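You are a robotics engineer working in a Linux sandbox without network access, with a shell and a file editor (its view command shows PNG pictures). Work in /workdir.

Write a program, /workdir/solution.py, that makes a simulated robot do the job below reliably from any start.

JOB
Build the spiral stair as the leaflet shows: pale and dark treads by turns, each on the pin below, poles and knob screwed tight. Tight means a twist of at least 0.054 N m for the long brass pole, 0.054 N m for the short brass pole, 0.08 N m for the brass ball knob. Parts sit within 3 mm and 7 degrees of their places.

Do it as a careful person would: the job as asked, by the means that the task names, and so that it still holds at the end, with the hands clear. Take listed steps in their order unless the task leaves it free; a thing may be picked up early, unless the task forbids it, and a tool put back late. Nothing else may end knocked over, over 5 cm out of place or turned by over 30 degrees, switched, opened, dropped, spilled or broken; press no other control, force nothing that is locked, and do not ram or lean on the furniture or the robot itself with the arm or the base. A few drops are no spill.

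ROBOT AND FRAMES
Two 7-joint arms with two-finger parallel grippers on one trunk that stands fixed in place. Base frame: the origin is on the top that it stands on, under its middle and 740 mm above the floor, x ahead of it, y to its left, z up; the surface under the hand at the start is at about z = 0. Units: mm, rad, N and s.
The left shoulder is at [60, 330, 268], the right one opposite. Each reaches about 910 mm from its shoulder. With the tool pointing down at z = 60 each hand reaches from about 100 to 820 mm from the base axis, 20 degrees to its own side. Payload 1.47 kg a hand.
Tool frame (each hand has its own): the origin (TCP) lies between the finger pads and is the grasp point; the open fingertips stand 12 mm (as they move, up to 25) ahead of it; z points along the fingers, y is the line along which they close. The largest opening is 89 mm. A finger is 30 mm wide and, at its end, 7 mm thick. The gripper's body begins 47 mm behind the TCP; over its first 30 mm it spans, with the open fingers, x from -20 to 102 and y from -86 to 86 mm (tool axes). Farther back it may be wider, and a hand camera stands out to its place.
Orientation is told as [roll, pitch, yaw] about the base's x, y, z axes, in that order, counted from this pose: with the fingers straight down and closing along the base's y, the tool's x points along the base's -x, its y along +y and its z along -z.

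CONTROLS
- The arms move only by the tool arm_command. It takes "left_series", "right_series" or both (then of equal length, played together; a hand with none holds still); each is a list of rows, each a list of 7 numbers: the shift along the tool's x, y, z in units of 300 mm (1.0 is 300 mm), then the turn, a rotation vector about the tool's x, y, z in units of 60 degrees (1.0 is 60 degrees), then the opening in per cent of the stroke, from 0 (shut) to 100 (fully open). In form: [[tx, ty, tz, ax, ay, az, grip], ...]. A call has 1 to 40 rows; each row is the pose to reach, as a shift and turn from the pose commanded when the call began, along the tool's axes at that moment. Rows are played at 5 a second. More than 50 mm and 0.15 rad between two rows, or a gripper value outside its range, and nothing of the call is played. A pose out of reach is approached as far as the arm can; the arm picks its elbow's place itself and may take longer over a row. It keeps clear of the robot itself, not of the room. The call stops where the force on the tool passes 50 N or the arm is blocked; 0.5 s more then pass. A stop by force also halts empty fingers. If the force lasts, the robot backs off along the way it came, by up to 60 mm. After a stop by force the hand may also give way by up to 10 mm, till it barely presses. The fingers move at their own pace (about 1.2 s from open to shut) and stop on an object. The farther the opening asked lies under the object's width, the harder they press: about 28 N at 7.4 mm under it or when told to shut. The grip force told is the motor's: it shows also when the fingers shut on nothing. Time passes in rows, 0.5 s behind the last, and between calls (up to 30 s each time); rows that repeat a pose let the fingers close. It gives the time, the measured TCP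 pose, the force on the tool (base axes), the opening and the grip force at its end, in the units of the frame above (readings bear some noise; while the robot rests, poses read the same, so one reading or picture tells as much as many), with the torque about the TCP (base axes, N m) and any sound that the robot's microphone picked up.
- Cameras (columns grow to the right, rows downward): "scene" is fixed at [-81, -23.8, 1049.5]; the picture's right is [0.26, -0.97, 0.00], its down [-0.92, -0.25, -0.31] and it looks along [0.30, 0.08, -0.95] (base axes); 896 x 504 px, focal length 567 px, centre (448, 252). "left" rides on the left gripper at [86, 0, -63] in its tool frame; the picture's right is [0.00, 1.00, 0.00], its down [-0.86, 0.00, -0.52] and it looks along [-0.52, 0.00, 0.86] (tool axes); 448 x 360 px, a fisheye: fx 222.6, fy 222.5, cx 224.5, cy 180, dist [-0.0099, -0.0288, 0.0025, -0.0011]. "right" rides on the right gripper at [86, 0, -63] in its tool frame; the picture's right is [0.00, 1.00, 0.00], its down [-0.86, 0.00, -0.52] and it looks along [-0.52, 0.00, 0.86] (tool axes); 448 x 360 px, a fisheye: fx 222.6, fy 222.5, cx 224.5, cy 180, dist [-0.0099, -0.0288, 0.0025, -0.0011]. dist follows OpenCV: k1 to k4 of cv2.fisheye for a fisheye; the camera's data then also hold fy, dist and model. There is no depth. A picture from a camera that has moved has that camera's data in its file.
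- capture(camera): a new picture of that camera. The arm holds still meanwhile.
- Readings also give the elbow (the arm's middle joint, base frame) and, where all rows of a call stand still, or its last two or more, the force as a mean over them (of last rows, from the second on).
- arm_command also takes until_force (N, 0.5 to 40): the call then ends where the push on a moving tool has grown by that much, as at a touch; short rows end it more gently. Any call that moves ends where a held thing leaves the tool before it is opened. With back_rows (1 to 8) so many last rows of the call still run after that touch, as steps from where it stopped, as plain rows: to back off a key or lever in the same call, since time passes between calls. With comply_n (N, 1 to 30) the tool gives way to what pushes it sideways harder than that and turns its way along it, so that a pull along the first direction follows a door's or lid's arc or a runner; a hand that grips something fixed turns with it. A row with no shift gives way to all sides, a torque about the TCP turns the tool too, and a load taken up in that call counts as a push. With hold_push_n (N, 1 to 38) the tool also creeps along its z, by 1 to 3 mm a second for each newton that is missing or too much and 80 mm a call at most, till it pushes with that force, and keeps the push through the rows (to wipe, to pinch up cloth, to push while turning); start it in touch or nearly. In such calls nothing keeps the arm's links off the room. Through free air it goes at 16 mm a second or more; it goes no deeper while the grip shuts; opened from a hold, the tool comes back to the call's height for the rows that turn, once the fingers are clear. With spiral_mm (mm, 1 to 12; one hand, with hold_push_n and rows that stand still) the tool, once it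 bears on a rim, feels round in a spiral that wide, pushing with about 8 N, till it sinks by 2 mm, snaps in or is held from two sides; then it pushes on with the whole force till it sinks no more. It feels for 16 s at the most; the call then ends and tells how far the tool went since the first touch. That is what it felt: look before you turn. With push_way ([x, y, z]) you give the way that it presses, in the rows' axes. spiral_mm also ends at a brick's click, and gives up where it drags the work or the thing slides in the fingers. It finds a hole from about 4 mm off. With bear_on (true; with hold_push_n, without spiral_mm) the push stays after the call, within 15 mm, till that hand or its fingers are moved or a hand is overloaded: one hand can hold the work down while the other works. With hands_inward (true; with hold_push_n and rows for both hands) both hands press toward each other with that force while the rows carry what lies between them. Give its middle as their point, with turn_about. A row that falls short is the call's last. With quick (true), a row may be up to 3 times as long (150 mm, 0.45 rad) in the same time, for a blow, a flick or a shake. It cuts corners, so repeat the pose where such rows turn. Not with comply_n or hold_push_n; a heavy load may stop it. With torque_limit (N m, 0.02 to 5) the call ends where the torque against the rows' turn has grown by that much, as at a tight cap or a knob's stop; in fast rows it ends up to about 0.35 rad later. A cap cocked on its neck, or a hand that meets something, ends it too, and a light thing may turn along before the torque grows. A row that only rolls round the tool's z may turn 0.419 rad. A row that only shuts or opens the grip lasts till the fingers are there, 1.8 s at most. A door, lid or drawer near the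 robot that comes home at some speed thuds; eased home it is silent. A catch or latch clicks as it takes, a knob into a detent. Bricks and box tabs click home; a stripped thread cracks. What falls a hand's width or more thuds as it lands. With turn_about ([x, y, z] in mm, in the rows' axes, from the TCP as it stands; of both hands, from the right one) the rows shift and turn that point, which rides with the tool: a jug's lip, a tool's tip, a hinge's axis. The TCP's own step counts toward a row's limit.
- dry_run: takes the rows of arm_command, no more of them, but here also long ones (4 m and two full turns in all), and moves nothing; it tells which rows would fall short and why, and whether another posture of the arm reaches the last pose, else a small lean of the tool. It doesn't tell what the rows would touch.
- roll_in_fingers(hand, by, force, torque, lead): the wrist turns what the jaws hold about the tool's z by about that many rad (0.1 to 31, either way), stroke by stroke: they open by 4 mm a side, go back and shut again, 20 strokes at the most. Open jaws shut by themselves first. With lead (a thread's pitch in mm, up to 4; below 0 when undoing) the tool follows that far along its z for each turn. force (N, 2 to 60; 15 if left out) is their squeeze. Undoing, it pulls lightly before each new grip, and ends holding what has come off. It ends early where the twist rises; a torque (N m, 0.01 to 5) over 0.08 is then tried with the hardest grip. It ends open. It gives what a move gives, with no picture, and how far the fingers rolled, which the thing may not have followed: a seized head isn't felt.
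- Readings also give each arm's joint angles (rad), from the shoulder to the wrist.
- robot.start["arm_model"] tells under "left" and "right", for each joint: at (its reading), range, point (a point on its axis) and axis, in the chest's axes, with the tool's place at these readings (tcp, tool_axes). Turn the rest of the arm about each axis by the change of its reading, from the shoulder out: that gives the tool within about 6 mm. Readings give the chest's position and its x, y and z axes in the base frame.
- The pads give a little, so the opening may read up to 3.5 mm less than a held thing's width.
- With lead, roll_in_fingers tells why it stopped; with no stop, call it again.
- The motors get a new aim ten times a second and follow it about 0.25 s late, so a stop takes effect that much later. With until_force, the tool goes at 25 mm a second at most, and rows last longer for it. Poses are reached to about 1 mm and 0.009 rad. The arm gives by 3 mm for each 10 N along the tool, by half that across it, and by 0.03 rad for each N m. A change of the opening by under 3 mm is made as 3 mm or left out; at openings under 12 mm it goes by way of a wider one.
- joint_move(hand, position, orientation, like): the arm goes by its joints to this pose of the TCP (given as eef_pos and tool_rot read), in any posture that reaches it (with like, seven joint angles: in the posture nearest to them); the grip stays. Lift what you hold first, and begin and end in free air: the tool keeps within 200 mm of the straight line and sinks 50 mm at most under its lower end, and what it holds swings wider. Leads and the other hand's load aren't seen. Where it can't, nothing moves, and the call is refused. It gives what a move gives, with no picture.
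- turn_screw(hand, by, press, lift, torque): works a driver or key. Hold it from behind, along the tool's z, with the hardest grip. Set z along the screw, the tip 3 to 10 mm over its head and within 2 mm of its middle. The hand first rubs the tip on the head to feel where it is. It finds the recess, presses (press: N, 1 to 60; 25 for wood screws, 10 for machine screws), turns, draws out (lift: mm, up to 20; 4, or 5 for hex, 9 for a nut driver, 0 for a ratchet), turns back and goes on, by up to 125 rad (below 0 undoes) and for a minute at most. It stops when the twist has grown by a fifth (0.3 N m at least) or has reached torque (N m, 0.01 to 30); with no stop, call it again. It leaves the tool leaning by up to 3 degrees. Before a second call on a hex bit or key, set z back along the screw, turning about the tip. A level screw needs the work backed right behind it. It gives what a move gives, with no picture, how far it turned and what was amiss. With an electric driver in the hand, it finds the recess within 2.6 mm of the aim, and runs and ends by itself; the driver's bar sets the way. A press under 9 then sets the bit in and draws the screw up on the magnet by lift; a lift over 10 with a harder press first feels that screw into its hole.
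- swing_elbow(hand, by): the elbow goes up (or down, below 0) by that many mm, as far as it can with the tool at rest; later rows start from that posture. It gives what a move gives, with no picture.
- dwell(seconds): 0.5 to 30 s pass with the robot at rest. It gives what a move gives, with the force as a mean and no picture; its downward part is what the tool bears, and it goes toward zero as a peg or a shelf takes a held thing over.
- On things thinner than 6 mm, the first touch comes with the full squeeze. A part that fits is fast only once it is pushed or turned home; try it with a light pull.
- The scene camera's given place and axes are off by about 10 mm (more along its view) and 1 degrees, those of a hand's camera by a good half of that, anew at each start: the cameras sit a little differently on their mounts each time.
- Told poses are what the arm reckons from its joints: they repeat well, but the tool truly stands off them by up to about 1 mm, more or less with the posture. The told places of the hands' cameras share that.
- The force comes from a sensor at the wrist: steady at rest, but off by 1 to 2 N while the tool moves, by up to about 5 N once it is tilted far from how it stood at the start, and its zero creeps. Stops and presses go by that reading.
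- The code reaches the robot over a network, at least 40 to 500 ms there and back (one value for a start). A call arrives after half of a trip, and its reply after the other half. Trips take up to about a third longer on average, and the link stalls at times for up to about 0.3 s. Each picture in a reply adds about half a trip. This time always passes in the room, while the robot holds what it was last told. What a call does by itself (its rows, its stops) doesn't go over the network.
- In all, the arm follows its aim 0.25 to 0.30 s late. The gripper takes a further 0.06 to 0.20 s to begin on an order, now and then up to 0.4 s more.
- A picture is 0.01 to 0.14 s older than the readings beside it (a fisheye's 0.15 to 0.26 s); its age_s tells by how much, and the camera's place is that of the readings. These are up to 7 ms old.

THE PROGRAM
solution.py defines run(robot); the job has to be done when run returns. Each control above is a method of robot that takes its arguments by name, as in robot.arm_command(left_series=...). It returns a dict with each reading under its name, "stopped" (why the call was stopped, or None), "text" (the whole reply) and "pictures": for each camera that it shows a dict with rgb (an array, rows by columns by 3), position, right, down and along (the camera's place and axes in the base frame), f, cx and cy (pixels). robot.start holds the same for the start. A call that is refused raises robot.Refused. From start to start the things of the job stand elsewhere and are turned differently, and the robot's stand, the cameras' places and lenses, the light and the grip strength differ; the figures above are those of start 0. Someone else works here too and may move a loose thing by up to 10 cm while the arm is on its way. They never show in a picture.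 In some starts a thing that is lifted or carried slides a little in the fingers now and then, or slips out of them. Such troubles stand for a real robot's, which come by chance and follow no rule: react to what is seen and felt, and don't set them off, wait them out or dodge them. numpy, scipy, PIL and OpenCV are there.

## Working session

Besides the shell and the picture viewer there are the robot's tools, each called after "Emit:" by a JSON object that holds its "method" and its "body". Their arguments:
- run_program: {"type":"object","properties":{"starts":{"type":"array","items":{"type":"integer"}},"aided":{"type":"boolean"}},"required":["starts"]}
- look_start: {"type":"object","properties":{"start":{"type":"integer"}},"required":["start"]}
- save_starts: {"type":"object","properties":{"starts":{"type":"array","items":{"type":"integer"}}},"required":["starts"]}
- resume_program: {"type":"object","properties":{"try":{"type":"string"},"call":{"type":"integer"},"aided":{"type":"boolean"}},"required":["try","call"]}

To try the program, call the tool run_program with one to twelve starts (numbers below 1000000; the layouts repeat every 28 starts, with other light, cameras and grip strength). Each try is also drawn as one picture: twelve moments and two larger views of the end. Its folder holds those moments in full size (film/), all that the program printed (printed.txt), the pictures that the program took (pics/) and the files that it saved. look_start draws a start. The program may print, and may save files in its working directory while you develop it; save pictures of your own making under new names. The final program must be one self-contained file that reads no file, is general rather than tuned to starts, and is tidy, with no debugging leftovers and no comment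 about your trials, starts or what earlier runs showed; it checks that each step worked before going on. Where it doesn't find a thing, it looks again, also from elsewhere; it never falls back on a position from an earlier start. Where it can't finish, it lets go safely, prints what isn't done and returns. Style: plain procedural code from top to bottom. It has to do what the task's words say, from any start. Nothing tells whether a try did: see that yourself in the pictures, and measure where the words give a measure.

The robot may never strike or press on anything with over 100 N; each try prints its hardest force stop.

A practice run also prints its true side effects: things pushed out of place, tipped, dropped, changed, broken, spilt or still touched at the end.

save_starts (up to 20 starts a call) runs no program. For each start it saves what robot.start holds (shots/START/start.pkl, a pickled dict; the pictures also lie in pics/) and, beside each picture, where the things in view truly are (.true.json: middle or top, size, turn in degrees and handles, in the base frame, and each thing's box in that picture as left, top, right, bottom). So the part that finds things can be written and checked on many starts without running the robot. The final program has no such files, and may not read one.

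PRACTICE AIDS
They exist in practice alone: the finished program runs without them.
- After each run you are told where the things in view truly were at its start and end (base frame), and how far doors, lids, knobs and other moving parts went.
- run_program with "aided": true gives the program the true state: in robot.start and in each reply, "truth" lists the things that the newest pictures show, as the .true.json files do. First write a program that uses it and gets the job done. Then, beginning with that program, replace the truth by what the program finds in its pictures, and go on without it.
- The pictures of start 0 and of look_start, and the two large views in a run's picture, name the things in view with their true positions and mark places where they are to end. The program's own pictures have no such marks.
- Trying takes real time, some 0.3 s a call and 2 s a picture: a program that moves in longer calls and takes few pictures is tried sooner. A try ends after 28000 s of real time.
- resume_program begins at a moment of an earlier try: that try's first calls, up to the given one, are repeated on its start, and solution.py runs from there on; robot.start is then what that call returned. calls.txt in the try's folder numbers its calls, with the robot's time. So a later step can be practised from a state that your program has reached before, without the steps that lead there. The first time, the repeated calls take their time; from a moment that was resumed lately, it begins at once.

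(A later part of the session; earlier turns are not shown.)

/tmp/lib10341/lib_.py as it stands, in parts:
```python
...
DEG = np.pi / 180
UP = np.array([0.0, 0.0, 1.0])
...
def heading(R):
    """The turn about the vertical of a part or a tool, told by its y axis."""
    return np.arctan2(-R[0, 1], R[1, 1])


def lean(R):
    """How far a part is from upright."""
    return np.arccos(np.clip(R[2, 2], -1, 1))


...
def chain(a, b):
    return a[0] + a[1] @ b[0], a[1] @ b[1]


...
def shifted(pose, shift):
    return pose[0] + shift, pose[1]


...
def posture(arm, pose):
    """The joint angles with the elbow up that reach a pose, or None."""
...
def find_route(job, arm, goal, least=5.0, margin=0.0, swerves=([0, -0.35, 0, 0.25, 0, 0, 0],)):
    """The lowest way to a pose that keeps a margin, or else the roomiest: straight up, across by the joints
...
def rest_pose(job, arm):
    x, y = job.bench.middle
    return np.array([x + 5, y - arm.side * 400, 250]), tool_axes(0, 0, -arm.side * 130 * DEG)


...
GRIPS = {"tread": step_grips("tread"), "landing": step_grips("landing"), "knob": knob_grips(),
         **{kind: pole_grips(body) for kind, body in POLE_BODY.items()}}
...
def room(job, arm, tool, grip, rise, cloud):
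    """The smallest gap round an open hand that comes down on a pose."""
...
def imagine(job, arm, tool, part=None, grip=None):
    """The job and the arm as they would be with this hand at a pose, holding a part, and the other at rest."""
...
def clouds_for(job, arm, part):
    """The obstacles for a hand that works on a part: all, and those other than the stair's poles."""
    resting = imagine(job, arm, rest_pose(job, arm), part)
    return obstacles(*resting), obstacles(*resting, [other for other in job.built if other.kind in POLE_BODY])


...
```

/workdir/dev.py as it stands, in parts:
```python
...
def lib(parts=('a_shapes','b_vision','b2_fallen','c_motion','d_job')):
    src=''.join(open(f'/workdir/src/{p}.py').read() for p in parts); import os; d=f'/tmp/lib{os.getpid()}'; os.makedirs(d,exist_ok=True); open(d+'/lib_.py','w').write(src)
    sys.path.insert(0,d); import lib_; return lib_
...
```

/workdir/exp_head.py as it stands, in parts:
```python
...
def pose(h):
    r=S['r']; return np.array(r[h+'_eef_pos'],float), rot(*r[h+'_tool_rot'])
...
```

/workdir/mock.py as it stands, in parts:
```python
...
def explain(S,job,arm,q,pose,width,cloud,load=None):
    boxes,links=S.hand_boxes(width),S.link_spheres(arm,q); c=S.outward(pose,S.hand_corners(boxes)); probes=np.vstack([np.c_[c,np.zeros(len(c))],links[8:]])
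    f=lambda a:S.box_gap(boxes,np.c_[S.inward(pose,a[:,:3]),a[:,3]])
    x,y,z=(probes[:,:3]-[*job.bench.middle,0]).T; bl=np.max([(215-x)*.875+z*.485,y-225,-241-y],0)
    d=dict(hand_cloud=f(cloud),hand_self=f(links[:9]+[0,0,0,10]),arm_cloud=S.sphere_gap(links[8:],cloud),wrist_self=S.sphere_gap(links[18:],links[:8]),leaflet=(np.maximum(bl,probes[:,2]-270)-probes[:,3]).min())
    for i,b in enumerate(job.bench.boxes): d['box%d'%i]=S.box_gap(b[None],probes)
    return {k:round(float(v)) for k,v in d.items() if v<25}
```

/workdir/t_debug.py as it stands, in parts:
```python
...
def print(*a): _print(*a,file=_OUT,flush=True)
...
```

```bash
cd /workdir && sed -n 1,380p src/d_job.py
```

```text
# ---------------------------------------------------------------- taking stock

# Where the cameras look from: ahead of the plinth, out to the arm's own side, height, pitch, turn in degrees.
PLINTH_TOUR = [(-70, 0, 230, 0.1, 20), (80, 20, 250, 0.2, 180)]
CLOSE_TOUR = [(-70, 0, 240, 0.1, 60), (30, 70, 240, 0.3, 100), (30, -70, 240, 0.3, 100)]
WIDE_TOUR = {"left": [(0, -40, 300, 0.4, 100), (-20, 220, 310, 0.2, 60), (60, 330, 310, 0.3, 120)],
             "right": [(20, -30, 320, 0.3, 80), (20, 160, 310, 0.3, 100), (0, 310, 310, 0.3, 90)]}


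def look(job, arm):
    return make_view(job.robot.capture(camera=arm.name)["pictures"][arm.name], arm)


def tour(job, arm, stops):
    """Pictures from these stops, or from higher up where something is in the way."""
    views = []
    if arm.grip < 100:
        set_grip(job, arm, 100)
    for ahead, out, height, pitch, degrees in stops:
        for more in (0, 40, 80, 120, 160):
            pose = camera_over(job.bench.middle + [ahead, -arm.side * out], height + more, pitch, -arm.side * degrees * DEG)
            if find_route(job, arm, pose, 12):
                travel(job, arm, pose)
                views.append(look(job, arm))
                break
    return views


def stair(job):
    return [(part.kind, part.place) for part in job.built]


def set_stair(job, pose):
    for part in job.built:
        part.pose = chain((np.array([*pose[0][:2], MAT_TOP]), spin(heading(pose[1]))), part.place)


def seats(job, step):
    """The poses in which a part can go on the stair; a round one can go on at any turn."""
    p, R = chain(job.built[0].pose, step.place)
    return [(p, R)] if step.kind in WEDGE else [(p, spin(a)) for a in np.arange(0, 360, 30) * DEG]


def tip_height(job):
    """How high the topmost stud's tip stands."""
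    return MAT_TOP + BOSS_TOP + STUD + sum(POLE_BODY.get(part.kind, 0) for part in job.built)


def on_pole(job, pose):
    return norm(pose[0][:2] - job.built[0].pose[0][:2]) < 5


def first_sight(views):
    """The plinth's pose and quality in the best of these pictures from cameras that are not calibrated yet."""
    return max([(None, 0.0)] + [find_stair([view], (120, 520, -340, 170), alone("plinth"), DEPTH_ERRORS) for view in views],
               key=lambda entry: entry[1])


def find_bench(job):
    """Find the plinth, learn how the hand cameras sit, and return the pictures taken meanwhile."""
    right, left = job.arms["right"], job.arms["left"]
    views = tour(job, right, [(0, 90, 330, 0.3, 90)]) + tour(job, left, [(0, 140, 330, 0.3, 90)])
    pose, mark = first_sight(views)
    for stop in ((-40, 170, 330, 0.3, 60), (0, 30, 330, 0.3, 110)):
        if mark < 0.5:
            park(job, left)
            pose, mark = first_sight(tour(job, right, [stop]))
    if mark < 0.5:
        raise Trouble("the plinth is not to be seen")
    job.bench, job.built = bench_round(*pose[0][:2]), [Record(kind="plinth", place=(np.zeros(3), np.eye(3)))]
    set_stair(job, pose)
    for arm in (left, right):
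        park(job, partner(job, arm))
        views += tour(job, arm, WIDE_TOUR[arm.name][::-1])
        for change in ((0, 0, 0, 0, 0), (20, 40, 40, 0.1, 30), (-20, -30, 60, 0, -40)):
            views += tour(job, arm, np.array(PLINTH_TOUR) + change)
            if pose := calibrate([view for view in views if view.arm is arm], job.built[0].pose):
                break
        else:
            raise Trouble(f"the {arm.name} camera does not make out the plinth")
        job.bench = bench_round(*pose[0][:2])
        set_stair(job, pose)
    return views


def follow_stair(job, views):
    """Find the stair again, where it was or anywhere near. Returns whether it was found."""
    x, y, _ = job.built[0].pose[0]
    near = best_views(views, job.built[0].pose[0])
    poses = [fit(near, stair(job), (job.built[0].pose[0], spin(a) @ job.built[0].pose[1]), LEVEL) for a in (0, 4 * DEG, -4 * DEG)]
    pose, mark = max(((pose, quality(near, stair(job), pose)) for pose in poses), key=lambda entry: entry[1])
    if mark < 0.4:
        pose, mark = max((pose, mark), find_stair(views, (x - 160, x + 160, y - 200, y + 200), stair(job)),
                         key=lambda entry: entry[1])
    if mark > 0.3:
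        set_stair(job, pose)
    return mark > 0.3


def left_on_pole(job, views, kind):
    """A step that hangs on the pole at whatever height and turn, or None."""
    seat = chain(job.built[0].pose, job.steps[0].place)[0]
    near = best_views(views, seat + 30 * UP, 4)
    guesses = [(seat + z * UP, spin(a) @ DROOP)
               for z in np.arange(0, tip_height(job) - seat[2], 3) for a in np.arange(0, 360, 4) * DEG]
    part = near and best_fit(near, kind, likeliest(near, kind, guesses, 5), (1, 1, 5, 0.05, 0.05, 0.3), outlines(job.built))
    return part if part and part.quality > GOOD and on_pole(job, part.pose) and part.pose[0][2] > seat[2] - 5 else None


def missing(job):
    """The kinds of the parts that are still needed and have not been found."""
    kinds = [step.kind for step in job.steps]
    for part in job.loose:
        kinds.remove(part.kind)
    return kinds


def tell_colours(job, views, before):
    """Treads that have not moved keep their colour; of the others the lightest are the pale ones."""
    treads, unknown = [part for part in job.loose if part.kind == "tread"], []
    for part in treads:
        same = [old for old in before if old.kind == "tread" and old.seen and at_pose(old.pose, part.pose, 8, 0.2)]
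        part.pale, part.seen = bool(same) and same[0].pale, True
        unknown += [] if same else [(brightness(views, part), part)]
    lacking = sum(step.pale for step in job.steps) - sum(part.pale for part in treads)
    for rank, (light, part) in enumerate(sorted(unknown, key=lambda entry: -entry[0])):
        part.seen = "tread" not in missing(job)
        part.pale = rank < lacking if part.seen else light > 1.15


def take_stock(job, views, spots=()):
    """Find the stair and the parts that are still to go on it; fallen ones are looked for round the spots.
    Returns whether all were found."""
    if not follow_stair(job, views):
        return False
    x, y = job.bench.middle
    area, before, doubtful = (x - 230, x + 260, y - 470, y + 470), job.loose, []
    job.loose, job.blocked = [], []
    for part in find_steps(views, area, job.built, len(job.steps) + 10) if len(job.steps) > 1 else ():
        (job.loose if part.quality > GOOD and part.kind in missing(job) else doubtful).append(part)
    for kind in POLE_BODY:
        if kind in missing(job):
            poles = [part for part in job.loose if part.kind in POLE_BODY]
            job.loose += filter(None, [find_pole(views, area, kind, job.built, poles)])
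    feet = [part.pose[0] for part in job.loose if part.kind in POLE_BODY]
    if len(feet) == 2 and abs(norm(feet[0] - feet[1]) - 56) < 4:
        job.fixtures = [Record(kind="holder", pose=((feet[0] + feet[1]) / 2, spin(np.arctan2(*(feet[0] - feet[1])[1::-1]))))]
    knob = find_knob(views, area, things(job), outlines(job.built))
    job.loose += [knob] if knob and knob.quality > GOOD else []
    if job.steps[0].kind in WEDGE and job.steps[0].kind in missing(job):
        job.loose += filter(None, [left_on_pole(job, views, job.steps[0].kind)])
    hints = [middle_of(part)[:2] for part in doubtful[:2] + [knob] if part and part.quality > 0.42 and part.kind in missing(job)]
    for spot in [*spots[:1], *hints, *spots[1:]]:
        for kind in missing(job)[:3]:
            job.loose = apart(job.loose + list(filter(None, [find_fallen(views, kind, spot, outlines(things(job)))])))
    tell_colours(job, views, before)
    return not missing(job)


def survey(job, part=None):
    """Look closely where a part was last and over the whole mat, and again from elsewhere while any is missing."""
    views, spots = [], []
    if part:
        spots = [middle_of(part)[:2]]
        ahead, left = spots[0] - job.bench.middle
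        arm = job.arms[HANDS[int(left > 0)]]
        park(job, partner(job, arm))
        views += tour(job, arm, np.array(CLOSE_TOUR) + [ahead, abs(left), 50 * (part.kind in POLE_BODY), 0, 0])
    for ahead, out, degrees in ((0, 0, 0), (-50, 45, -30), (45, -45, 30)):
        for arm in sorted(job.arms.values(), key=lambda arm: arm.parked):
            park(job, partner(job, arm))
            views += tour(job, arm, np.array(WIDE_TOUR[arm.name]) + [ahead, out, 0, 0, degrees])
        everywhere = [job.bench.middle + [x, y] for y in (0, 190, -190, 380, -380) for x in (110, -90)]
        if take_stock(job, views, spots + everywhere * (ahead != 0)):
            return


# ---------------------------------------------------------------- ways to hold a part

OPENING = 45   # per cent, round a part
HOVER = 75.0


def grip_of(spot, between, R, width, mark=0.0, mounts=False, back=0.0):
    """A way to hold a part, with a spot of it at a point between the fingers: the tool's pose in the part's axes, the
    width it takes, a mark against it, whether the part can go on the stair like that, and how far the hand has to
    come and go along its fingers."""
    return Record(pose=(spot - R @ between, R), width=width, mark=mark, mounts=mounts, back=back)


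def slant(pitch, yaw):
    return tool_axes(0, pitch * DEG, yaw * DEG)


def clear_of_rest(kind, grip, way):
    """Whether an open hand that comes from this way misses what stands up on a step, other than what it grips."""
    rest = SPHERES[kind][SPHERES[kind][:, 2] > 7]
    rest = rest[norm(rest[:, :2] - outward(grip.pose, 22 * UP)[:2]) > 8]
    return all(box_gap(hand_boxes(OPENING * 0.89), np.c_[inward(shifted(grip.pose, far * way), rest[:, :3]), rest[:, 3]]) > 1
               for far in range(0, 60, 10))


def step_grips(kind):
    """A step is mounted by its hub, with the hand leaning back so that the pole passes between palm and camera.
    To be shifted it may be taken from any side, a tread also by its baluster."""
    behind = WEDGE[kind] / DEG - 180
    mounting = [grip_of(9.9 * UP, [4, 0, 25], slant(28, behind + aside), 24, abs(aside) / 6, True)
                for aside in range(-45, 46, 15)]
    stances = [(8.5, 0, 0), (10.5, -4, 22), (11.5, -4, 40), (10.5, 4, -22)]
    stances += [(11.5, 0, 0), (12.5, -6, 22), (12.5, -8, 40), (12, -6, 55), (12, 6, -45)]   # for one that leans on the mat's edge
    shifting = [grip_of(height * UP, [x, 0, 25], slant(pitch, behind + aside), 24, abs(pitch) / 10 + height - 8.5)
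                for height, x, pitch in stances for aside in range(0, 360, 20)]
    if kind == "tread":
        shifting += [grip_of(np.array([*polar(63.2, 10.5), height]), [4 * np.sign(pitch), 0, 25], slant(pitch, yaw),
                             2.5, 12 + 3 * (pitch < 0))
                     for height, pitch in ((28, 26), (32, 40), (36, 55), (28, -26), (32, -40)) for yaw in range(0, 360, 20)]
    return mounting + [grip for grip in shifting if clear_of_rest(kind, grip, UP)]


def step_pinches(kind):
    """A step that has fallen over is pinched by the faces of its plate or of its hub."""
    middle, half = WEDGE[kind] / DEG, WEDGE[kind] / DEG - 1.2   # its sides run this far to the left and right
    edges = [(np.add(polar(along, middle + side * half), polar(2, middle + side * (half + 90))), middle + side * (half + 90), 6)
             for side in (1, -1) for along in (34, 58)]
    edges += [((0, 0), middle + aside, RISE) for aside in (135, 180, 225)]
    pinches = []
    for xy, outside, width in edges:
        for aside in (0, 25, -25, 50, -50):
            z = np.array([*polar(-1, outside + aside), 0])
            pinches += [grip_of(np.array([*xy, width / 2]), [0, 0, 25 if width < RISE else 20],
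                                np.array([np.cross(y, z), y, z]).T, width, abs(aside) / 10, back=25) for y in (UP, -UP)]
    return [grip for grip in pinches if clear_of_rest(kind, grip, -grip.pose[1][:, 2])]


def lying_grips(spot, between, rest, widths):
    """Grips on a round part that lies like this; widths tells what it measures at each turn of the hand."""
    grips = [grip_of(rest @ spot, between, slant(pitch, yaw + back), width, width / 2 + abs(pitch - 5) / 10)
             for pitch in (0, 30, -30) for yaw, width in widths.items() for back in (0, 180)]
    for grip in grips:
        grip.pose = chain((np.zeros(3), rest.T), grip.pose)
    return grips


def knob_grips():
    """Along its axis to screw it on, slanting to stand it up, and from any side to shift it as it stands or lies."""
    ball_middle, turns = BALL_MIDDLE * UP, range(0, 360, 30)
    return ([grip_of(ball_middle, [0, 0, 15], slant(0, yaw), 24, 0, True) for yaw in turns]
            + [grip_of(ball_middle, [0, 0, 18], slant(pitch, 180), 24, abs(pitch - 53) / 3) for pitch in (48, 53, 58)]
            + [grip_of(ball_middle, [0, 0, 18], slant(30, yaw), 24, 10) for yaw in turns]
            + lying_grips(16 * UP, [0, 0, 19], KNOB_LYING, {0: 24, 15: 24, -15: 24, 40: 31, -40: 31, 65: 33, -65: 33, 90: 31}))


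def pole_grips(body):
    """Along its axis to screw it on, slanting to stand it up, and across to shift it as it lies."""
    middle = (body / 2 + 8) * UP
    return ([grip_of((body - 9) * UP, [0, 0, 0], slant(0, yaw), 12, 0, True) for yaw in range(0, 360, 30)]
            + [grip_of(middle, [-4, 0, 24], slant(-pitch, 0), 12, abs(pitch - 45) / 3) for pitch in (35, 45, 55)]
            + [grip_of(middle, [4, 0, 23], slant(59, 180), 12, 5)]
            + lying_grips(middle, [0, 0, 22], turn([0, 90 * DEG, 0]), {0: 12}))


GRIPS = {"tread": step_grips("tread"), "landing": step_grips("landing"), "knob": knob_grips(),
         **{kind: pole_grips(body) for kind, body in POLE_BODY.items()}}
PINCHES = {kind: step_pinches(kind) for kind in WEDGE}


# ---------------------------------------------------------------- planning a step

def drawn_back(tool, grip):
    return shifted(tool, -grip.back * tool[1][:, 2])


def hover(job, pose):
    """How far a part has to be lifted from a pose to be clear."""
    return max(HOVER, (tip_height(job) + 15 - pose[0][2]) * on_pole(job, pose))


def room(job, arm, tool, grip, rise, cloud):
    """The smallest gap round an open hand that comes down on a pose."""
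    near = drawn_back(tool, grip)
    over = shifted(near, rise * UP)
    q = posture(arm, over) if tool[1][2, 2] < -0.5 else None
    if not within_limits(arm, q, 0.15):
        return -np.inf
    return line_gap(job, arm, q, sweep(over, near, 30) + [tool] * bool(grip.back), OPENING * 0.89, cloud)[0]


def imagine(job, arm, tool, part=None, grip=None):
    """The job and the arm as they would be with this hand at a pose, holding a part, and the other at rest."""
    arms = {name: Record(**vars(real)) for name, real in job.arms.items()}
    for ghost in arms.values():
        ghost.aim = tool if ghost.name == arm.name else rest_pose(job, ghost)
        ghost.q, ghost.width, ghost.grip = posture(ghost, ghost.aim), OPENING * 0.89, OPENING
    arms[arm.name].held, arms[arm.name].in_hand = part, grip and invert(grip.pose)
    return Record(**{**vars(job), "arms": arms}), arms[arm.name]


def clouds_for(job, arm, part):
    """The obstacles for a hand that works on a part: all, and those other than the stair's poles."""
    resting = imagine(job, arm, rest_pose(job, arm), part)
    return obstacles(*resting), obstacles(*resting, [other for other in job.built if other.kind in POLE_BODY])


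def holds_at(job, part, pose, grips):
    """The holds that have room to take a part from a pose, the best first."""
    found, rise = [], hover(job, pose)
    for arm in job.arms.values():
        clouds = clouds_for(job, arm, part)
        for grip in grips:
            tool = chain(pose, grip.pose)
            gap = room(job, arm, tool, grip, rise, clouds[int(on_pole(job, pose))])
            failures = sum(arm is other and at_pose(tool, tried, 10, 0.4) for other, tried in job.failed)
            if gap > 4 and failures < 2 and (grip.mounts or not on_pole(job, pose)):
                found.append(Record(arm=arm, grip=grip, over=shifted(drawn_back(tool, grip), rise * UP), clouds=clouds,
                                    merit=min(gap, 12) - grip.mark - 20 * failures - norm(tool[0] - arm.points[0]) / 60))
    return sorted(found, key=lambda hold: -hold.merit)


def beside_stair(job, kind, seat, tool):
    """The tool's pose that holds a part clear over the stair and so far aside that the camera sees the stud."""
    tops = np.vstack([spheres_at(part.kind, part.pose) for part in job.built])
    clear = max(tip_height(job) + 10, (tops[:, 2] + tops[:, 3]).max() + 6 if kind in WEDGE else 0)
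    toward_camera = tool[1][:, 0] * [1, 1, 0] / norm(tool[1][:2, 0])
    return shifted(tool, toward_camera * (42 if kind in WEDGE else -22) + (clear - seat[0][2]) * UP)


def first_that_fits(job, part, holds, goals, on_stair=False):
    """The first hold with room and a clear way to bring a part to one of these poses, as a move."""
    for hold in holds:
        arm, grip = hold.arm, hold.grip
        for goal in goals:
            tool = chain(goal, grip.pose)
            over = beside_stair(job, part.kind, goal, tool) if on_stair else shifted(tool, HOVER * UP)
            if (arm.side * (tool[0][1] - job.bench.middle[1]) < 200
                    and room(job, arm, tool, grip, over[0][2] - tool[0][2] + 15, hold.clouds[on_stair]) > 5
                    and find_route(*imagine(job, arm, hold.over, part, grip), over)):
                if not find_route(*imagine(job, arm, rest_pose(job, arm)), hold.over):
                    break
                if find_route(*imagine(job, arm, over), rest_pose(job, arm)):
                    return Record(arm=arm, grip=grip, goal=goal, on_stair=on_stair)
    return None


def places_for(job, part, turns):
    """Poses, turned like these about the vertical, in which a part touches the mat where that is freest."""
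    cloud = np.vstack([spheres_at(other.kind, other.pose) for other in things(job) + job.blocked if other is not part])
    spots = np.array([[*(job.bench.middle + [x, y]), MAT_TOP] for x in range(-40, 111, 15) for y in range(-330, 331, 15)])
    merits = np.minimum((cdist(spots[:, :2], cloud[:, :2]) - cloud[:, 3]).min(1), 110) - norm(spots - part.pose[0]) / 25
    middle, poses = SPHERES[part.kind][:, :3].mean(0), []
    for _ in range(5):
        spot = spots[merits.argmax()]
        merits[norm(spots - spot) < 70] = -np.inf
        for R in [spin(a) @ R for R in turns for a in np.arange(0, 360, 45) * DEG]:
            poses.append((spot - [*(R @ middle)[:2], lowest(part.kind, R)], R))
    return [pose for pose in poses if sphere_gap(spheres_at(part.kind, pose), cloud) > 8]


def has_fallen(part):
    return part.kind in WEDGE and lean(part.pose[1]) > 40 * DEG


def resting_places(job, part):
    """Where a part can be put down: upright or, a round one, lying. A fallen step is let go on an edge,
    so tilted that it settles upright."""
    if has_fallen(part):
        way = turn_between(part.pose[1], upright(part.pose[1][:, 2]) @ part.pose[1])
        return [pose for tilt in (40, 55)
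                for pose in places_for(job, part, [turn(way * (1 - tilt * DEG / norm(way))) @ part.pose[1]])]
    lying = [] if part.kind in WEDGE else [KNOB_LYING if part.kind == "knob" else turn([0, 90 * DEG, 0])]
    return places_for(job, part, [np.eye(3)]) + (places_for(job, part, lying) if lying else [])


def moves_by_way_of(job, step, part, pose, places, stops):
    """Moves that bring a part from a pose on to the stair, putting it down at so many of these places between."""
    if not stops:
        grips = [grip for grip in GRIPS[part.kind] if grip.mounts and (part.kind in WEDGE or lean(pose[1]) < 0.3)]
        last = first_that_fits(job, part, holds_at(job, part, pose, grips), seats(job, step), True)
        return last and [last]
    hopeful = list(places)
    for hold in holds_at(job, part, pose, GRIPS[part.kind])[:20]:
```

```bash
cd /workdir && sed -n 381,760p src/d_job.py
```

```text
        while first := first_that_fits(job, part, [hold], hopeful):
            rest = moves_by_way_of(job, step, part, first.goal, places, stops - 1)
            if rest:
                return [first] + rest
            hopeful = [place for place in hopeful if place is not first.goal]
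    return None


def shift_aside(job, part, places):
    """The move, if there is one, that brings a part to one of these places."""
    grips = PINCHES[part.kind] if has_fallen(part) else GRIPS[part.kind]
    return list(filter(None, [first_that_fits(job, part, holds_at(job, part, part.pose, grips), places)]))


def choose(job, step):
    """The part to take for a step, and the fewest moves that get it on to the stair or, if it has fallen, upright.
    One that has fallen or lies on something else comes first. Failing all that, it is shifted just as it lies,
    or else a part next to it is."""
    parts = [part for part in job.loose if part.kind == step.kind and (step.kind != "tread" or part.pale == step.pale)]
    parts.sort(key=lambda part: norm(part.pose[0] - job.built[0].pose[0]))
    astray = [part for part in parts if has_fallen(part) or middle_of(part)[2] > SPHERES[part.kind][:, 2].mean() + MAT_TOP + 5]
    for group in (astray, [part for part in parts if all(part is not other for other in astray)]):
        for stops in range(3):
            for part in group:
                if not has_fallen(part):
                    moves = moves_by_way_of(job, step, part, part.pose, resting_places(job, part) if stops else [], stops)
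                else:
                    moves = [] if stops else shift_aside(job, part, resting_places(job, part))
                if moves:
                    return part, moves
    neighbours = [other for other in job.loose if any(0 < norm(middle_of(other) - middle_of(part)) < 130 for part in parts)]
    for part in parts + neighbours:
        if moves := shift_aside(job, part, resting_places(job, part) + places_for(job, part, [part.pose[1]])):
            return part, moves
    raise Trouble("no hand has room to take it" if parts else "it is not to be seen")


# ---------------------------------------------------------------- taking and putting down

def check_hold(job, arm):
    if arm.width < 1.2:
        raise Trouble(f"the {release(job, arm).kind} is no longer in the fingers")


def height_over(arm, tool):
    return arm.pose[0][2] - tool[0][2]


def rise(job, arm, by):
    move(job, arm, shifted(arm.aim, by * UP), 20)


def see_again(job, part, view):
    """Measure a part from close by, just before it is taken."""
    blockers = outlines(other for other in things(job) if other is not part)
    if part.kind == "knob":
        ball_middle = outward(part.pose, BALL_MIDDLE * UP)
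        seen = best_fit([view], "knob", [part.pose], (8, 8, 0.1, 0.002, 0.002, 0.3), blockers)
        other = knob_at([view], ball_middle, blockers)
        seen = other if other.quality > seen.quality + 0.05 else seen
        if seen.pose[1][:, 2] @ part.pose[1][:, 2] < 0.9:
            raise Trouble("it lies another way than it seemed")
    else:
        guesses = [shifted(part.pose, [dx, dy, 0]) for dx, dy in ((0, 0), (3, 0), (-3, 0), (0, 3), (0, -3))]
        freedom = ((8, 8, 1, 0.03, 0.03, 0.1) if part.kind in WEDGE else
                   (8, 8, 0.3, 0.002, 0.002, 0.1 if lean(part.pose[1]) > 0.3 else 1e-4))
        seen = best_fit([view], part.kind, guesses, freedom, blockers)
    if seen.quality < (0.42 if part.kind in WEDGE and not has_fallen(part) else 0.33):
        raise Trouble("it is no longer where it was")
    part.pose = seen.pose


def pick_up(job, arm, part, grip):
    park(job, partner(job, arm))
    arm.grip, lift = OPENING, hover(job, part.pose)
    travel(job, arm, shifted(drawn_back(chain(part.pose, grip.pose), grip), lift * UP))
    see_again(job, part, look(job, arm))
    tool = chain(part.pose, grip.pose)
    near = drawn_back(tool, grip)
    move(job, arm, shifted(near, (lift - 5) * UP))
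    if (feel(job, arm, shifted(near, 8 * UP), 6) or grip.back and feel(job, arm, near, 5, 2.0) or feel(job, arm, tool, 5, 1.5)):
        if norm(arm.pose[0] - tool[0]) > 4:
            raise Trouble("something is in the fingers' way")
        rise(job, arm, 1.5)
    set_grip(job, arm, 0)
    if abs(arm.width - grip.width) > max(0.22 * grip.width, 1.6):
        set_grip(job, arm, OPENING)
        raise Trouble("the fingers did not close on it as they should")
    arm.held, arm.in_hand, arm.holding = part, chain(invert(arm.pose), part.pose), grip
    arm.in_hand[0][1] = invert(grip.pose)[0][1]   # the fingers have centred it
    if on_pole(job, part.pose) and feel(job, arm, shifted(arm.aim, (lift - 10) * UP), 15):
        raise Trouble("it does not come off the pole")
    rise(job, arm, 10 if on_pole(job, part.pose) else lift)
    check_hold(job, arm)


def see_load(job, arm, view):
    """Measure how the held part sits in the fingers, where it may have slid. Returns whether it was made out."""
    check_hold(job, arm)
    kind = arm.held.kind
    if kind == "knob":   # its ball hides the rest
        return True

    def slid(x, z, pitch, twist):
        R, pinch = turn([0, pitch, 0]) @ turn(twist * arm.in_hand[1][:, 2]), np.array([0, 0, 20])
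        return chain(view.tool, chain((pinch - R @ pinch + [x, 0, z], R), arm.in_hand))

    slides, pitches = (0, 3, 6, 9, -4), (0, 0.04, -0.04, 0.1, -0.1, 0.2, -0.2, 0.35, -0.35)
    guesses = [slid(0, z, 0, 0) for z in slides] + [slid(0, 0, pitch, 0) for pitch in pitches[1:]]
    if kind in WEDGE:
        ways = product((-3, 0, 3, 6), slides, pitches, np.arange(-18, 19, 3) * DEG)
        guesses += likeliest([view], kind, [slid(*how) for how in ways], 3)
    freedom = (3, 3, 3, 0.1, 0.1, 0.1) if kind in WEDGE else (1, 1, 1, 0.01, 0.01, 0.01)
    seen, other = best_fit([view], kind, guesses[:1], freedom), best_fit([view], kind, guesses[1:], freedom)
    seen = other if other.quality > seen.quality + 0.04 else seen
    if seen.quality > 0.35:
        arm.in_hand = chain(invert(view.tool), seen.pose)
    return seen.quality > 0.35


def let_go(job, arm, by):
    release(job, arm)
    set_grip(job, arm, OPENING)
    if arm.holding.back:
        move(job, arm, drawn_back(arm.aim, arm.holding), 3)
    rise(job, arm, by)


def put_down(job, arm, pose):
    travel(job, arm, shifted(chain(pose, invert(arm.in_hand)), HOVER * UP))
    see_load(job, arm, look(job, arm))
    tool = chain(pose, invert(arm.in_hand))
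    move(job, arm, shifted(tool, (HOVER - 5) * UP))
    if not feel(job, arm, shifted(tool, 6 * UP), 6):
        feel(job, arm, shifted(tool, -6 * UP), 4, 1.0)
    if height_over(arm, tool) > 8:
        job.blocked.append(Record(kind=arm.held.kind, pose=pose))
        raise Trouble("something lies where it was to be put down")
    part = arm.held
    let_go(job, arm, HOVER)
    part.pose = shifted(part.pose, (pose[0][2] - part.pose[0][2]) * UP)


def put_aside(job, arm):
    """Put the held part down wherever there is room for it."""
    part = arm.held
    grip = Record(**{**vars(arm.holding), "pose": invert(arm.in_hand)})
    hold = Record(arm=arm, grip=grip, over=shifted(arm.aim, 20 * UP), clouds=clouds_for(job, arm, part))
    way = first_that_fits(job, part, [hold], resting_places(job, part))
    put_down(job, arm, way.goal if way else part.pose)


# ---------------------------------------------------------------- building

PROBES = [(0, 0)] + [polar(size, a) for size, count in ((1.0, 6), (1.9, 12)) for a in np.arange(count) * 360 / count]
SIDEWAYS_STIFFNESS = 2.5   # N per mm
SINKS = {"tread": 7, "landing": 7, "long pole": 4.5, "short pole": 4.5, "knob": 2}   # at least, once it is past the rim
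PINS = {"plinth": np.array([*polar(57.2, 120), 32]), "tread": np.array([*polar(57.2, 30), 20])}
TIGHT = {"long pole": 0.085, "short pole": 0.085, "knob": 0.12}   # N m, half as much again as is asked
THREAD = {"long pole": 6 * np.pi, "short pole": 6 * np.pi, "knob": 12 * np.pi}   # the turn that runs it down


def line_up(job, arm, step, seat):
    """Hold the part beside the stair's top, and measure both in one picture. Returns the tool's pose with the
    part seated."""
    travel(job, arm, beside_stair(job, step.kind, seat, chain(seat, invert(arm.in_hand))))
    view = look(job, arm)
    if not see_load(job, arm, view):
        raise Trouble("it cannot be made out in the fingers")
    load = chain(view.tool, arm.in_hand)
    blockers = [(step.kind, load)]
    pose = fit([view], stair(job), job.built[0].pose, LEVEL, blockers=blockers)
    if quality([view], stair(job), pose, blockers) < 0.3:
        raise Trouble("the stair is no longer where it was")
    set_stair(job, pose)
    top = [part for part in job.built if part.kind not in WEDGE][-1]
    blockers += outlines(part for part in job.built if part is not top)
    axis = fit([view], alone(top.kind.replace("plinth", "boss")), top.pose, (2, 2, 0.01, 1e-4, 1e-4, 1e-4), (3, 2, 1.5), blockers)
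    R = seats(job, step)[0][1] if step.kind in WEDGE else upright(load[1][:, 2]) @ load[1]
    return chain((np.array([*axis[0][:2], seat[0][2]]), R), invert(arm.in_hand))


def enter(job, arm, tool, rim):
    """Lower the part past a rim that lies this high over its seat, trying round about if it catches there.
    Returns the tool's pose with the part seated."""
    if feel(job, arm, shifted(tool, (rim + 3) * UP), 6, 2.5):
        raise Trouble("it does not go over the stud")
    probes, heights, level, sinks = list(PROBES), {}, rim + 1, SINKS[arm.held.kind]
    while probes:
        probe = probes.pop(0)
        aim = shifted(tool, [*probe, 0])
        move(job, arm, shifted(aim, (level + 2) * UP), 10)
        unloaded = arm.force
        feel(job, arm, shifted(aim, (rim - 8) * UP), 4, 0.5)
        check_hold(job, arm)
        heights[probe] = height_over(arm, aim)
        if heights[probe] < level - sinks:
            return shifted(aim, (arm.force - unloaded) * [1, 1, 0] / SIDEWAYS_STIFFNESS)
        rise(job, arm, level + 2 - heights[probe])
        level, deepest = np.clip(heights[probe], level, rim + 3), min(heights, key=heights.get)
        if heights[deepest] < level - sinks:   # the rim lies higher than was thought: it had gone past it there
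            probes.insert(0, deepest)
    raise Trouble("it does not go on")


def turn_to_pin(job, arm):
    """Take a close look at the held step and the one below. Returns the turn that brings its hole over the pin."""
    view = look(job, arm)
    see_load(job, arm, view)
    load, below = chain(view.tool, arm.in_hand), [part for part in job.built if part.kind in PINS][-1]
    guesses = [(below.pose[0], spin(a * DEG) @ below.pose[1]) for a in (0, 2, -2, 4, -4)]
    blockers = [(arm.held.kind, load)] + outlines(part for part in job.built if part is not below)
    seen = best_fit([view], below.kind, guesses, (1, 1, 1, 0.02, 0.02, 0.06), blockers)
    x, y, _ = inward(load, outward(seen.pose if seen.quality > 0.35 else below.pose, PINS[below.kind]))
    return np.arctan2(y, x)


def thread_on(job, arm, tool):
    """Slide a step down the pole and on to the pin below."""
    poles = np.vstack([spheres_at(part.kind, chain(invert(tool), part.pose)) for part in job.built if part.kind in POLE_BODY])
    if box_gap(hand_boxes(40), poles) < -1:
        raise Trouble("it has slid so that the hand would meet the pole")
    tool = enter(job, arm, tool, tip_height(job) - STUD - chain(tool, arm.in_hand)[0][2])
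    hub = chain(tool, arm.in_hand)[0]
    if feel(job, arm, shifted(tool, 8 * UP), 9) and height_over(arm, tool) > 10:
        raise Trouble("it sticks on the pole")
    miss = turn_to_pin(job, arm)
    for _ in range(4):
        tool = chain((hub, spin(np.clip(miss, -6 * DEG, 6 * DEG))), shifted(tool, -hub))
        move(job, arm, shifted(tool, 7 * UP), 5)
        feel(job, arm, shifted(tool, -3 * UP), 5, 1.0)
        miss = turn_to_pin(job, arm)
        if abs(miss) < 1.3 * DEG and height_over(arm, tool) < 2.2:
            return
        rise(job, arm, 6)
    raise Trouble("it does not go down on its pin")


def roll(job, arm, **how):
    reply = take_readings(job, job.robot.roll_in_fingers(hand=arm.name, force=20, **how))
    arm.aim, arm.grip = arm.pose, arm.width / 0.89
    return abs(reply["fingers rolled"]), reply["stopped"] or ""


def screw_on(job, arm, tool):
    """Set a pole or the knob on the stud below, run it down and tighten it."""
    enter(job, arm, tool, STUD)
    total, stopped = 0.0, ""
    while not stopped and total < THREAD[arm.held.kind] + 20:
        rolled, stopped = roll(job, arm, by=31, torque=TIGHT[arm.held.kind], lead=1.0)
        total += max(rolled, 1)
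    if "torque asked" not in stopped or total < 0.7 * THREAD[arm.held.kind]:
        roll(job, arm, by=-min(total + 6, 31), lead=-1.0)
        set_grip(job, arm, 0)
        raise Trouble("the thread does not take")


def lift_clear(job, arm):
    """Raise a hand, over the pole's tip if it is at the stair."""
    at_stair = job.built and norm(arm.aim[0][:2] - job.built[0].pose[0][:2]) < 60
    feel(job, arm, shifted(arm.aim, max(tip_height(job) + 60 - arm.aim[0][2] if at_stair else 0, 25) * UP), 15, 5)


def mount(job, arm, step, seat):
    for last in (False, True):
        try:
            tool = line_up(job, arm, step, seat)
            clear = height_over(arm, tool)
            move(job, arm, shifted(tool, clear * UP))
            (thread_on if step.kind in WEDGE else screw_on)(job, arm, tool)
            break
        except Trouble as trouble:
            if last or arm.held is None:
                raise
            print(f"{step.name}: {trouble}; lining it up again")
            lift_clear(job, arm)
    part = arm.held
    let_go(job, arm, clear + (15 if step.kind in WEDGE else 45))
    place = chain(step.place, (np.zeros(3), DROOP if step.kind in WEDGE else np.eye(3)))
    done = Record(kind=step.kind, place=place, pose=chain(job.built[0].pose, place))
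    if step.kind in WEDGE:
        check_seated(job, done, look(job, arm))
    job.loose = [other for other in job.loose if other is not part]
    job.built.append(done)


def check_seated(job, part, view):
    seen = best_fit([view], part.kind, [part.pose], (2, 2, 2, 0.05, 0.05, 0.1), outlines(job.built))
    if seen.quality < 0.3 or not at_pose(seen.pose, part.pose, 6, 6 * DEG):
        raise Trouble("it does not sit as it should")


def back_off(job):
    """After a mishap: lift the hands clear and put down what they still hold."""
    for arm in job.arms.values():
        if not arm.parked:
            if arm.held is None and arm.grip < OPENING:
                set_grip(job, arm, OPENING)
            lift_clear(job, arm)
        if arm.held:
            check_hold(job, arm)
            put_aside(job, arm)


def try_step(job, step):
    """One try at a step. Returns whether the part is on; if not, job.last is the part that was handled."""
    job.last = None
    job.last, moves = choose(job, step)
    for way in moves:
        try:
            pick_up(job, way.arm, job.last, way.grip)
        except Trouble:
            job.failed.append((way.arm, chain(job.last.pose, way.grip.pose)))
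            raise
        if way.on_stair:
            mount(job, way.arm, step, way.goal)
        else:
            put_down(job, way.arm, way.goal)
    return moves[-1].on_stair


def do_step(job, step):
    for tries in range(12):
        try:
            if tries:
                back_off(job)
                survey(job, job.last)
            if try_step(job, step):
                return
        except (Trouble, job.robot.Refused) as trouble:
            print(f"{step.name}: {trouble}")
    raise Trouble(f"too many tries at the {step.name} went wrong")


def clear_hands(job):
    for arm in sorted(job.arms.values(), key=lambda arm: arm.parked):
        try:
            if arm.held:
                feel(job, arm, shifted(arm.aim, -arm.aim[0][2] * UP), 5)
                let_go(job, arm, HOVER)
            park(job, arm)
        except (Trouble, job.robot.Refused) as trouble:
            print(f"the {arm.name} hand is not clear: {trouble}")


def leaflet():
    """The steps in their order, each with its place in the plinth's axes."""
    def entry(name, kind, height, angle=0.0, pale=False):
        return Record(name=name, kind=kind, pale=pale, place=((BOSS_TOP + height) * UP, spin(angle)))

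    treads = [entry(f"tread {k + 1}", "tread", k * RISE, FIRST_PIN + k * 30 * DEG, k % 2 == 0) for k in range(11)]
    return ([entry("long pole", "long pole", 0)] + treads[:7]
            + [entry("short pole", "short pole", POLE_BODY["long pole"])] + treads[7:]
            + [entry("landing", "landing", 11 * RISE, FIRST_PIN + 330 * DEG), entry("knob", "knob", sum(POLE_BODY.values()))])


def new_job(robot):
    job = Record(robot=robot, arms={name: make_arm(robot.start, name) for name in HANDS}, bench=bench_round(320, 0),
                 built=[], loose=[], fixtures=[], blocked=[], failed=[], last=None, steps=leaflet())
    take_readings(job, robot.start)
    for arm in job.arms.values():
        arm.aim = arm.pose
    return job


def run(robot):
    job = new_job(robot)
    try:
        if not take_stock(job, find_bench(job)):
            survey(job)
        while job.steps:
            do_step(job, job.steps[0])
            print(job.steps.pop(0).name, "is on")
    except (Trouble, robot.Refused) as trouble:
        print(f"Stopping: {trouble}. Not done: {', '.join(step.name for step in job.steps)}.")
    clear_hands(job)
```

```bash
cd /workdir && cat sm.sh t_debug.py mockall2.sh; time (MOVES=4 timeout 500 python mock2.py 21 18 2>&1 | tail -5)
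```

```text
#!/bin/bash
# summary of a run: troubles, pin misses, probes
for d in /workdir/runs/$1_start*; do echo "== $(basename $d) $(tail -1 $d/debug.txt)"; grep -v -E "^ |is on$|^calls" $d/debug.txt | cut -c1-110 | uniq -c | sed 's/^ */   /'; done


# ======== development wrapper
import pickle as _pk, time as _tm, traceback as _tb, functools as _ft, copy as _cp
_print=print; _OUT=open('debug.txt','w')
def print(*a): _print(*a,file=_OUT,flush=True)
_LOG=[]; _J=[None]; _T={}
def _r(a,n=1): return np.round(np.array(a,float),n).tolist()
def _ps(p): return f"{_r(p[0])} y{heading(p[1])/DEG:.1f} l{lean(p[1])/DEG:.1f}"
def _state(job):
    f=lambda L:[dict(p.__dict__) for p in L]
    return dict(built=f(job.built),loose=f(job.loose),fixtures=f(job.fixtures),nsteps=len(job.steps),bench=job.bench.middle,
      arms={h:{k:(v if k!='held' else (v and v.kind)) for k,v in a.__dict__.items()} for h,a in job.arms.items()})
class _Rob:
    def __init__(s,r): s.r=r; s.n=0; s.start=r.start; s.Refused=r.Refused; s.last=r.start
    def __getattr__(s,k):
        def f(**kw):
            s.n+=1; rep=getattr(s.r,k)(**kw); s.last=rep
            if k=='capture':
                pic=dict(rep['pictures'][kw['camera']]); pic['rgb']=np.array(pic['rgb'])
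                _LOG.append(dict(n=s.n,hand=kw['camera'],pic=pic,truth=rep.get('truth'),state=_cp.deepcopy(_state(_J[0])),where=[x.name for x in _tb.extract_stack()[-6:-1]]))
            if (k=='roll_in_fingers' and rep.get('stopped')) or 'spiral_mm' in kw or (rep.get('stopped') and not ('until_force' in kw and 'as much as was asked' in rep['stopped'])) or 'out of reach' in rep.get('text',''):
                print('   ',s.n,k,[l[:230] for l in rep['text'].split('\n') if not l.startswith(('left_','right_','chest','left j','right j'))],rep.get('left_eef_pos'),rep.get('right_eef_pos'))
            snd=[l for l in rep.get('text','').split('\n') if 'sound' in l.lower() or 'heard' in l.lower()]
            if snd: print('    SOUND',s.n,k,snd)
            return rep
        return f
def _wrap(name,after):
    f=globals()[name]
    @_ft.wraps(f)
    def g(*a,**k):
        before=_cp.deepcopy(a[1].in_hand) if name=='see_load' else _tm.process_time()
        r=f(*a,**k); s=after(r,before,*a,**k)
        if s: print(f'  [{_J[0].robot.n}] {name}',s)
        return r
    globals()[name]=g
_take=take_readings
def take_readings(job,reply):
    _J[0]=job; return _take(job,reply)
_Q=[]
_bf=best_fit
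def best_fit(*a,**k):
    r=_bf(*a,**k); _Q.append(r.quality); _T['fit']=r; return r
_wrap('take_stock',lambda r,t,job,v,sp=(): f"{r} {len(v)}v {_tm.process_time()-t:.0f}s stair {_ps(job.built[0].pose)} "+' '.join(f"{p.kind[:3]}{p.quality:.2f}"+(('P' if p.pale else 'D') if p.kind=='tread' else '')+(f"/l{lean(p.pose[1])/DEG:.0f}" if lean(p.pose[1])>.4 else '') for p in job.loose))
_wrap('choose',lambda r,t,job,st: f"{st.name}: {_ps(r[0].pose)} {_tm.process_time()-t:.1f}s "+' > '.join(f"{m.arm.name} y{heading(m.grip.pose[1])/DEG:.0f} l{180-lean(m.grip.pose[1])/DEG:.0f} w{m.grip.width}"+('' if m.on_stair else ' to '+_ps(m.goal)) for m in r[1]))
_wrap('pick_up',lambda r,t,job,arm,part,grip: f"{_ps(part.pose)} q{_Q[-1]:.2f} w{arm.width}")
_wrap('see_load',lambda r,b,job,arm,view: f"q{_Q[-2]:.2f}/{_Q[-1]:.2f} d{_r(arm.in_hand[0]-b[0])} r{_r(turn_between(b[1],arm.in_hand[1])/DEG)} w{arm.width}")
_wrap('line_up',lambda r,t,job,arm,st,seat: f"stair {_ps(job.built[0].pose)} axis {_r(chain(r,arm.in_hand)[0])} tool {_ps(r)}")
_wrap('feel',lambda r,t,job,arm,pose,force,step=4: (f"{r} off {_r(arm.pose[0]-pose[0])} F{_r(arm.force)} w{arm.width}" if r or step<=1 else None))
_wrap('check_seated',lambda r,t,job,part,view: f"q{_Q[-1]:.2f} d{_r(_T['fit'].pose[0]-part.pose[0])} r{_r(turn_between(part.pose[1],_T['fit'].pose[1])@part.pose[1]/DEG)}")
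_wrap('turn_to_pin',lambda r,t,job,arm: f"{r/DEG:.2f} q{_Q[-1]:.2f} below y{heading(_T['fit'].pose[1])/DEG:.1f} z{arm.pose[0][2]:.1f}")
_wrap('find_fallen',lambda r,t,v,kind,spot,known: f"{kind} at {_r(spot,0)}: "+(f"{_ps(r.pose)} q{r.quality:.2f}" if r else 'none'))
_wrap('left_on_pole',lambda r,t,job,v,kind: f"{bool(r)} {_ps(_T['fit'].pose)} q{_Q[-1]:.2f}")
_ds=do_step
def do_step(job,step):
    _LOG.append(dict(n=job.robot.n,state=_cp.deepcopy(_state(job)),where=['step',step.name])); return _ds(job,step)
def _restore(rob,run_name,n):
    L=_pk.load(open(f'/workdir/runs/{run_name}/log.pkl','rb')); st=[e for e in L if e['n']<=n][-1]['state']; R=Record
    job=R(robot=rob,built=[R(**p) for p in st['built']],loose=[R(**p) for p in st['loose']],fixtures=[R(**p) for p in st['fixtures']],bench=bench_round(*st['bench']),arms={h:R(**a) for h,a in st['arms'].items()},steps=leaflet()[-st['nsteps']:],failed=[],blocked=[],last=None)
    for a in job.arms.values():
        if a.held: a.held=min((p for p in job.loose if p.kind==a.held),key=lambda p:0)
    _J[0]=job; rob.n=n
    if 'left_eef_pos' in rob.start: take_readings(job,rob.start)
    return job
_run=run
def run(robot):
    t=_tm.time(); rob=_Rob(robot)
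    try: _run(rob)
    except Exception: print(_tb.format_exc()[-900:])
    print('calls',rob.n,'real',round(_tm.time()-t),'robot',rob.last.get('time'))
    _pk.dump(_LOG,open('log.pkl','wb'))
    _OUT.close(); _print('END calls',rob.n,'real',round(_tm.time()-t),'left',len(_J[0].steps))
cd /workdir; (python mock2.py $1 $(seq 0 2 27) > /tmp/m0_$1.txt 2>&1 & python mock2.py $1 $(seq 1 2 27) > /tmp/m1_$1.txt 2>&1; wait); cat /tmp/m0_$1.txt /tmp/m1_$1.txt | cut -c1-${2:-230}
18 24s 453 l0 r0 l45 l15 r-30 l0 r30 r0 l0 l0>r-15(4s) l-140>l15(3s) l30 r-20>r0 r0 !knob: no hand has room to take it !Stopping: too many tries at the knob went wrong. Not done: k
   LEFT [325.  20.] [('knob', [414.0, 389.0, 19.0], 140, 82)]
real	0m25.186s
user	0m24.998s
sys	0m0.065s
```

```bash
cd /workdir && cat mock2.py && cat why2.py
```

```text
import sys; import mockjob; from mockjob import *
ST=pickle.load(open('/workdir/states.pkl','rb')); old=mockjob.truth_parts
seed=int(sys.argv[1]); moves=int(os.environ.get('MOVES',0))
def settle(p,x0):
    """rest a flat step on mat / bench / edge"""
    R=spin(heading(p.pose[1])); pts=outward((p.pose[0]*[1,1,0],R),np.c_[SHAPES[p.kind][0].corners,np.zeros(len(SHAPES[p.kind][0].corners))]); c=pts.mean(0)
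    for edge,sgn in ((x0-125,1),(x0+220,-1)):
        d=(pts[:,0]-edge)*sgn
        if (c[0]-edge)*sgn<0:
            if d.max()<0: p.pose=(p.pose[0]*[1,1,0],R); return
            a=np.arctan(10/max(-d.min(),25)); T=turn([0,-a*sgn,0]); piv=np.array([edge+sgn*d.min(),c[1],0]); p.pose=(piv+T@(p.pose[0]*[1,1,0]-piv),T@R); return
    p.pose=(np.array([*p.pose[0][:2],10]),R)
for i in map(int,sys.argv[2:]):
    rng=np.random.default_rng(seed*100+i)
    def parts(m):
        out=[Record(**p) for p in ST[i]['loose']] if i in ST else old(m)
        for p in out:
            if 'pole' not in p.kind: p.pose=(p.pose[0]+rng.normal(0,[1,1,.5]),turn(rng.normal(0,[.01,.01,.02]))@p.pose[1])
        for k in rng.permutation(len(out))[:moves]:
            p=out[k]
            if 'pole' in p.kind: continue
            keep=p.pose; cloud=np.vstack([spheres_at(o.kind,o.pose) for o in out if o is not p]+[spheres_at('plinth',(np.array([*m.job.bench.middle,10]),np.eye(3)))])
            for _ in range(50):
                p.pose=(keep[0]+[*polar(rng.uniform(30,100),rng.uniform(0,360)),0],spin(rng.uniform(-.5,.5))@keep[1]); sp=spheres_at(p.kind,p.pose); x0,y0=m.job.bench.middle
                if sphere_gap(sp,cloud)>5 and sp[:,0].max()<x0+212 and sp[:,0].min()>125 and abs(sp[:,1]-y0).max()<400:
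                    if p.kind in WEDGE: settle(p,x0)
                    elif sp[:,0].min()<x0-120: continue
                    break
            else: p.pose=keep
        return out
    mockjob.truth_parts=parts
    m=one(i)
    if m.job.steps:
        j=m.job; print('   LEFT',j.bench.middle,[(p.kind,np.round(p.pose[0]).tolist(),round(heading(p.pose[1])/DEG),round(lean(p.pose[1])/DEG)) for p in j.loose]); j.robot=None; pickle.dump(j,open(f'/tmp/fail_{seed}_{i}.pkl','wb'))
import sys; sys.path.insert(0,'/workdir')
from dev import *
import mock
S=lib(); from lib_ import *
L=load_log(S,f'/workdir/runs/{sys.argv[1]}/log.pkl'); e=[e for e in L if e['n']<=int(sys.argv[2])][-1]
job=e['job']; job.steps=leaflet()[-e['state']['nsteps']:]; job.failed=[]; step=job.steps[0]
print(step.name,job.bench.middle,[(p.kind,np.round(p.pose[0]).tolist()) for p in job.loose+job.fixtures])
part=[p for p in job.loose if p.kind==step.kind and (p.kind!='tread' or p.pale==step.pale)][0]
print(np.round(part.pose[0],1),round(heading(part.pose[1])/DEG),round(lean(part.pose[1])/DEG),np.round(part.pose[1][:,2],2))
best=[]
for arm in job.arms.values():
    cl=clouds_for(job,arm,part)
    for g in GRIPS[part.kind]:
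        tool=chain(part.pose,g.pose); gap=room(job,arm,tool,g,75,cl[0])
        if gap>-50: best.append((round(float(gap),1),arm.name,g.width,round(heading(tool[1])/DEG),round(180-lean(tool[1])/DEG),posture(arm,tool) is not None and mock.explain(S,job,arm,posture(arm,tool),tool,40,cl[0]),bool(find_route(*imagine(job,arm,rest_pose(job,arm)),shifted(tool,75*UP)))))
for b in sorted(best,key=lambda b:-b[0])[:10]: print(b)
try: print(choose(job,step)[1][0].grip.width)
except Trouble as t: print(t)
print([t for t in e['truth'] if 'tread' in t['name'] and t['centre'][0]<220])
if len(sys.argv)>3:
    arm=job.arms[sys.argv[3]]; print(np.round(arm.limits.T,2)); cl=clouds_for(job,arm,part)
    for g in GRIPS[part.kind]:
        tool=chain(part.pose,g.pose)
        if tool[1][2,2]<-.5 and (tool[0]-250*tool[1][:,2])[0]>190:
            qs=[posture(arm,shifted(tool,75*UP)),posture(arm,tool)]
            print(round(heading(tool[1])/DEG),round(180-lean(tool[1])/DEG),g.width,[None if q is None else np.round(q,2).tolist() for q in qs], qs[1] is not None and mock.explain(S,job,arm,qs[1],tool,40,cl[0]))
```

```bash
cd /workdir && cat > why3.py <<'EOF'
import sys; sys.path.insert(0,'/workdir')
from dev import *
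import mock, pickle
S=lib(); from lib_ import *
job=pickle.load(open(sys.argv[1],'rb')); job.failed=[]; step=job.steps[0]
print(step.name,job.bench.middle,[(p.kind,np.round(p.pose[0]).tolist()) for p in job.loose+job.fixtures])
part=[p for p in job.loose if p.kind==step.kind and (p.kind!='tread' or p.pale==step.pale)][0]
print(np.round(part.pose[0],1),round(heading(part.pose[1])/DEG),round(lean(part.pose[1])/DEG),np.round(part.pose[1][:,2],2))
best=[]
for arm in job.arms.values():
    cl=clouds_for(job,arm,part)
    for g in GRIPS[part.kind]:
        tool=chain(part.pose,g.pose); gap=room(job,arm,tool,g,75,cl[0])
        if gap>-50: best.append((round(float(gap),1),arm.name,g.width,round(heading(tool[1])/DEG),round(180-lean(tool[1])/DEG),posture(arm,tool) is not None and mock.explain(S,job,arm,posture(arm,tool),tool,40,cl[0]),bool(find_route(*imagine(job,arm,rest_pose(job,arm)),shifted(tool,75*UP)))))
for b in sorted(best,key=lambda b:-b[0])[:10]: print(b)
EOF
python why3.py /tmp/fail_21_18.pkl
```

```text
knob [325.  20.] [('knob', [414.0, 389.0, 19.0]), ('holder', [409.0, 366.0, 10.0])]
[413.8 389.2  18.7] 140 82 [-0.76  0.64  0.14]
(-2.3, 'left', 31, 100, 30, {'hand_cloud': -2, 'box0': 10, 'box1': 0, 'box5': 20, 'box6': 14}, True)
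(-4.0, 'left', 33, 75, 30, {'hand_cloud': -4, 'box0': 10, 'box1': 0, 'box5': 17, 'box6': 15}, True)
(-4.9, 'left', 31, 100, 1, {'hand_cloud': -5, 'box0': 16, 'box1': 6}, True)
(-4.9, 'left', 31, -80, 1, {'hand_cloud': -5, 'box0': 16, 'box1': 6, 'box6': 5}, True)
(-6.4, 'left', 33, 75, 1, {'hand_cloud': -6, 'box0': 16, 'box1': 6}, True)
(-6.4, 'left', 33, -105, 1, {'hand_cloud': -6, 'box0': 16, 'box1': 6, 'box6': 5}, True)
(-6.4, 'left', 24, 125, 31, {'hand_cloud': -6, 'box0': 10, 'box1': 0, 'box5': 17, 'box6': 11}, True)
(-7.3, 'left', 31, -80, 30, {'hand_cloud': -7, 'box0': 10, 'box1': 0}, True)
(-7.3, 'left', 31, 100, 30, {'hand_cloud': -7, 'box0': 10, 'box1': 0}, True)
(-7.5, 'left', 31, 50, 29, {'hand_cloud': -8, 'box0': 10, 'box1': 1, 'box5': 15, 'box6': 12}, True)
```

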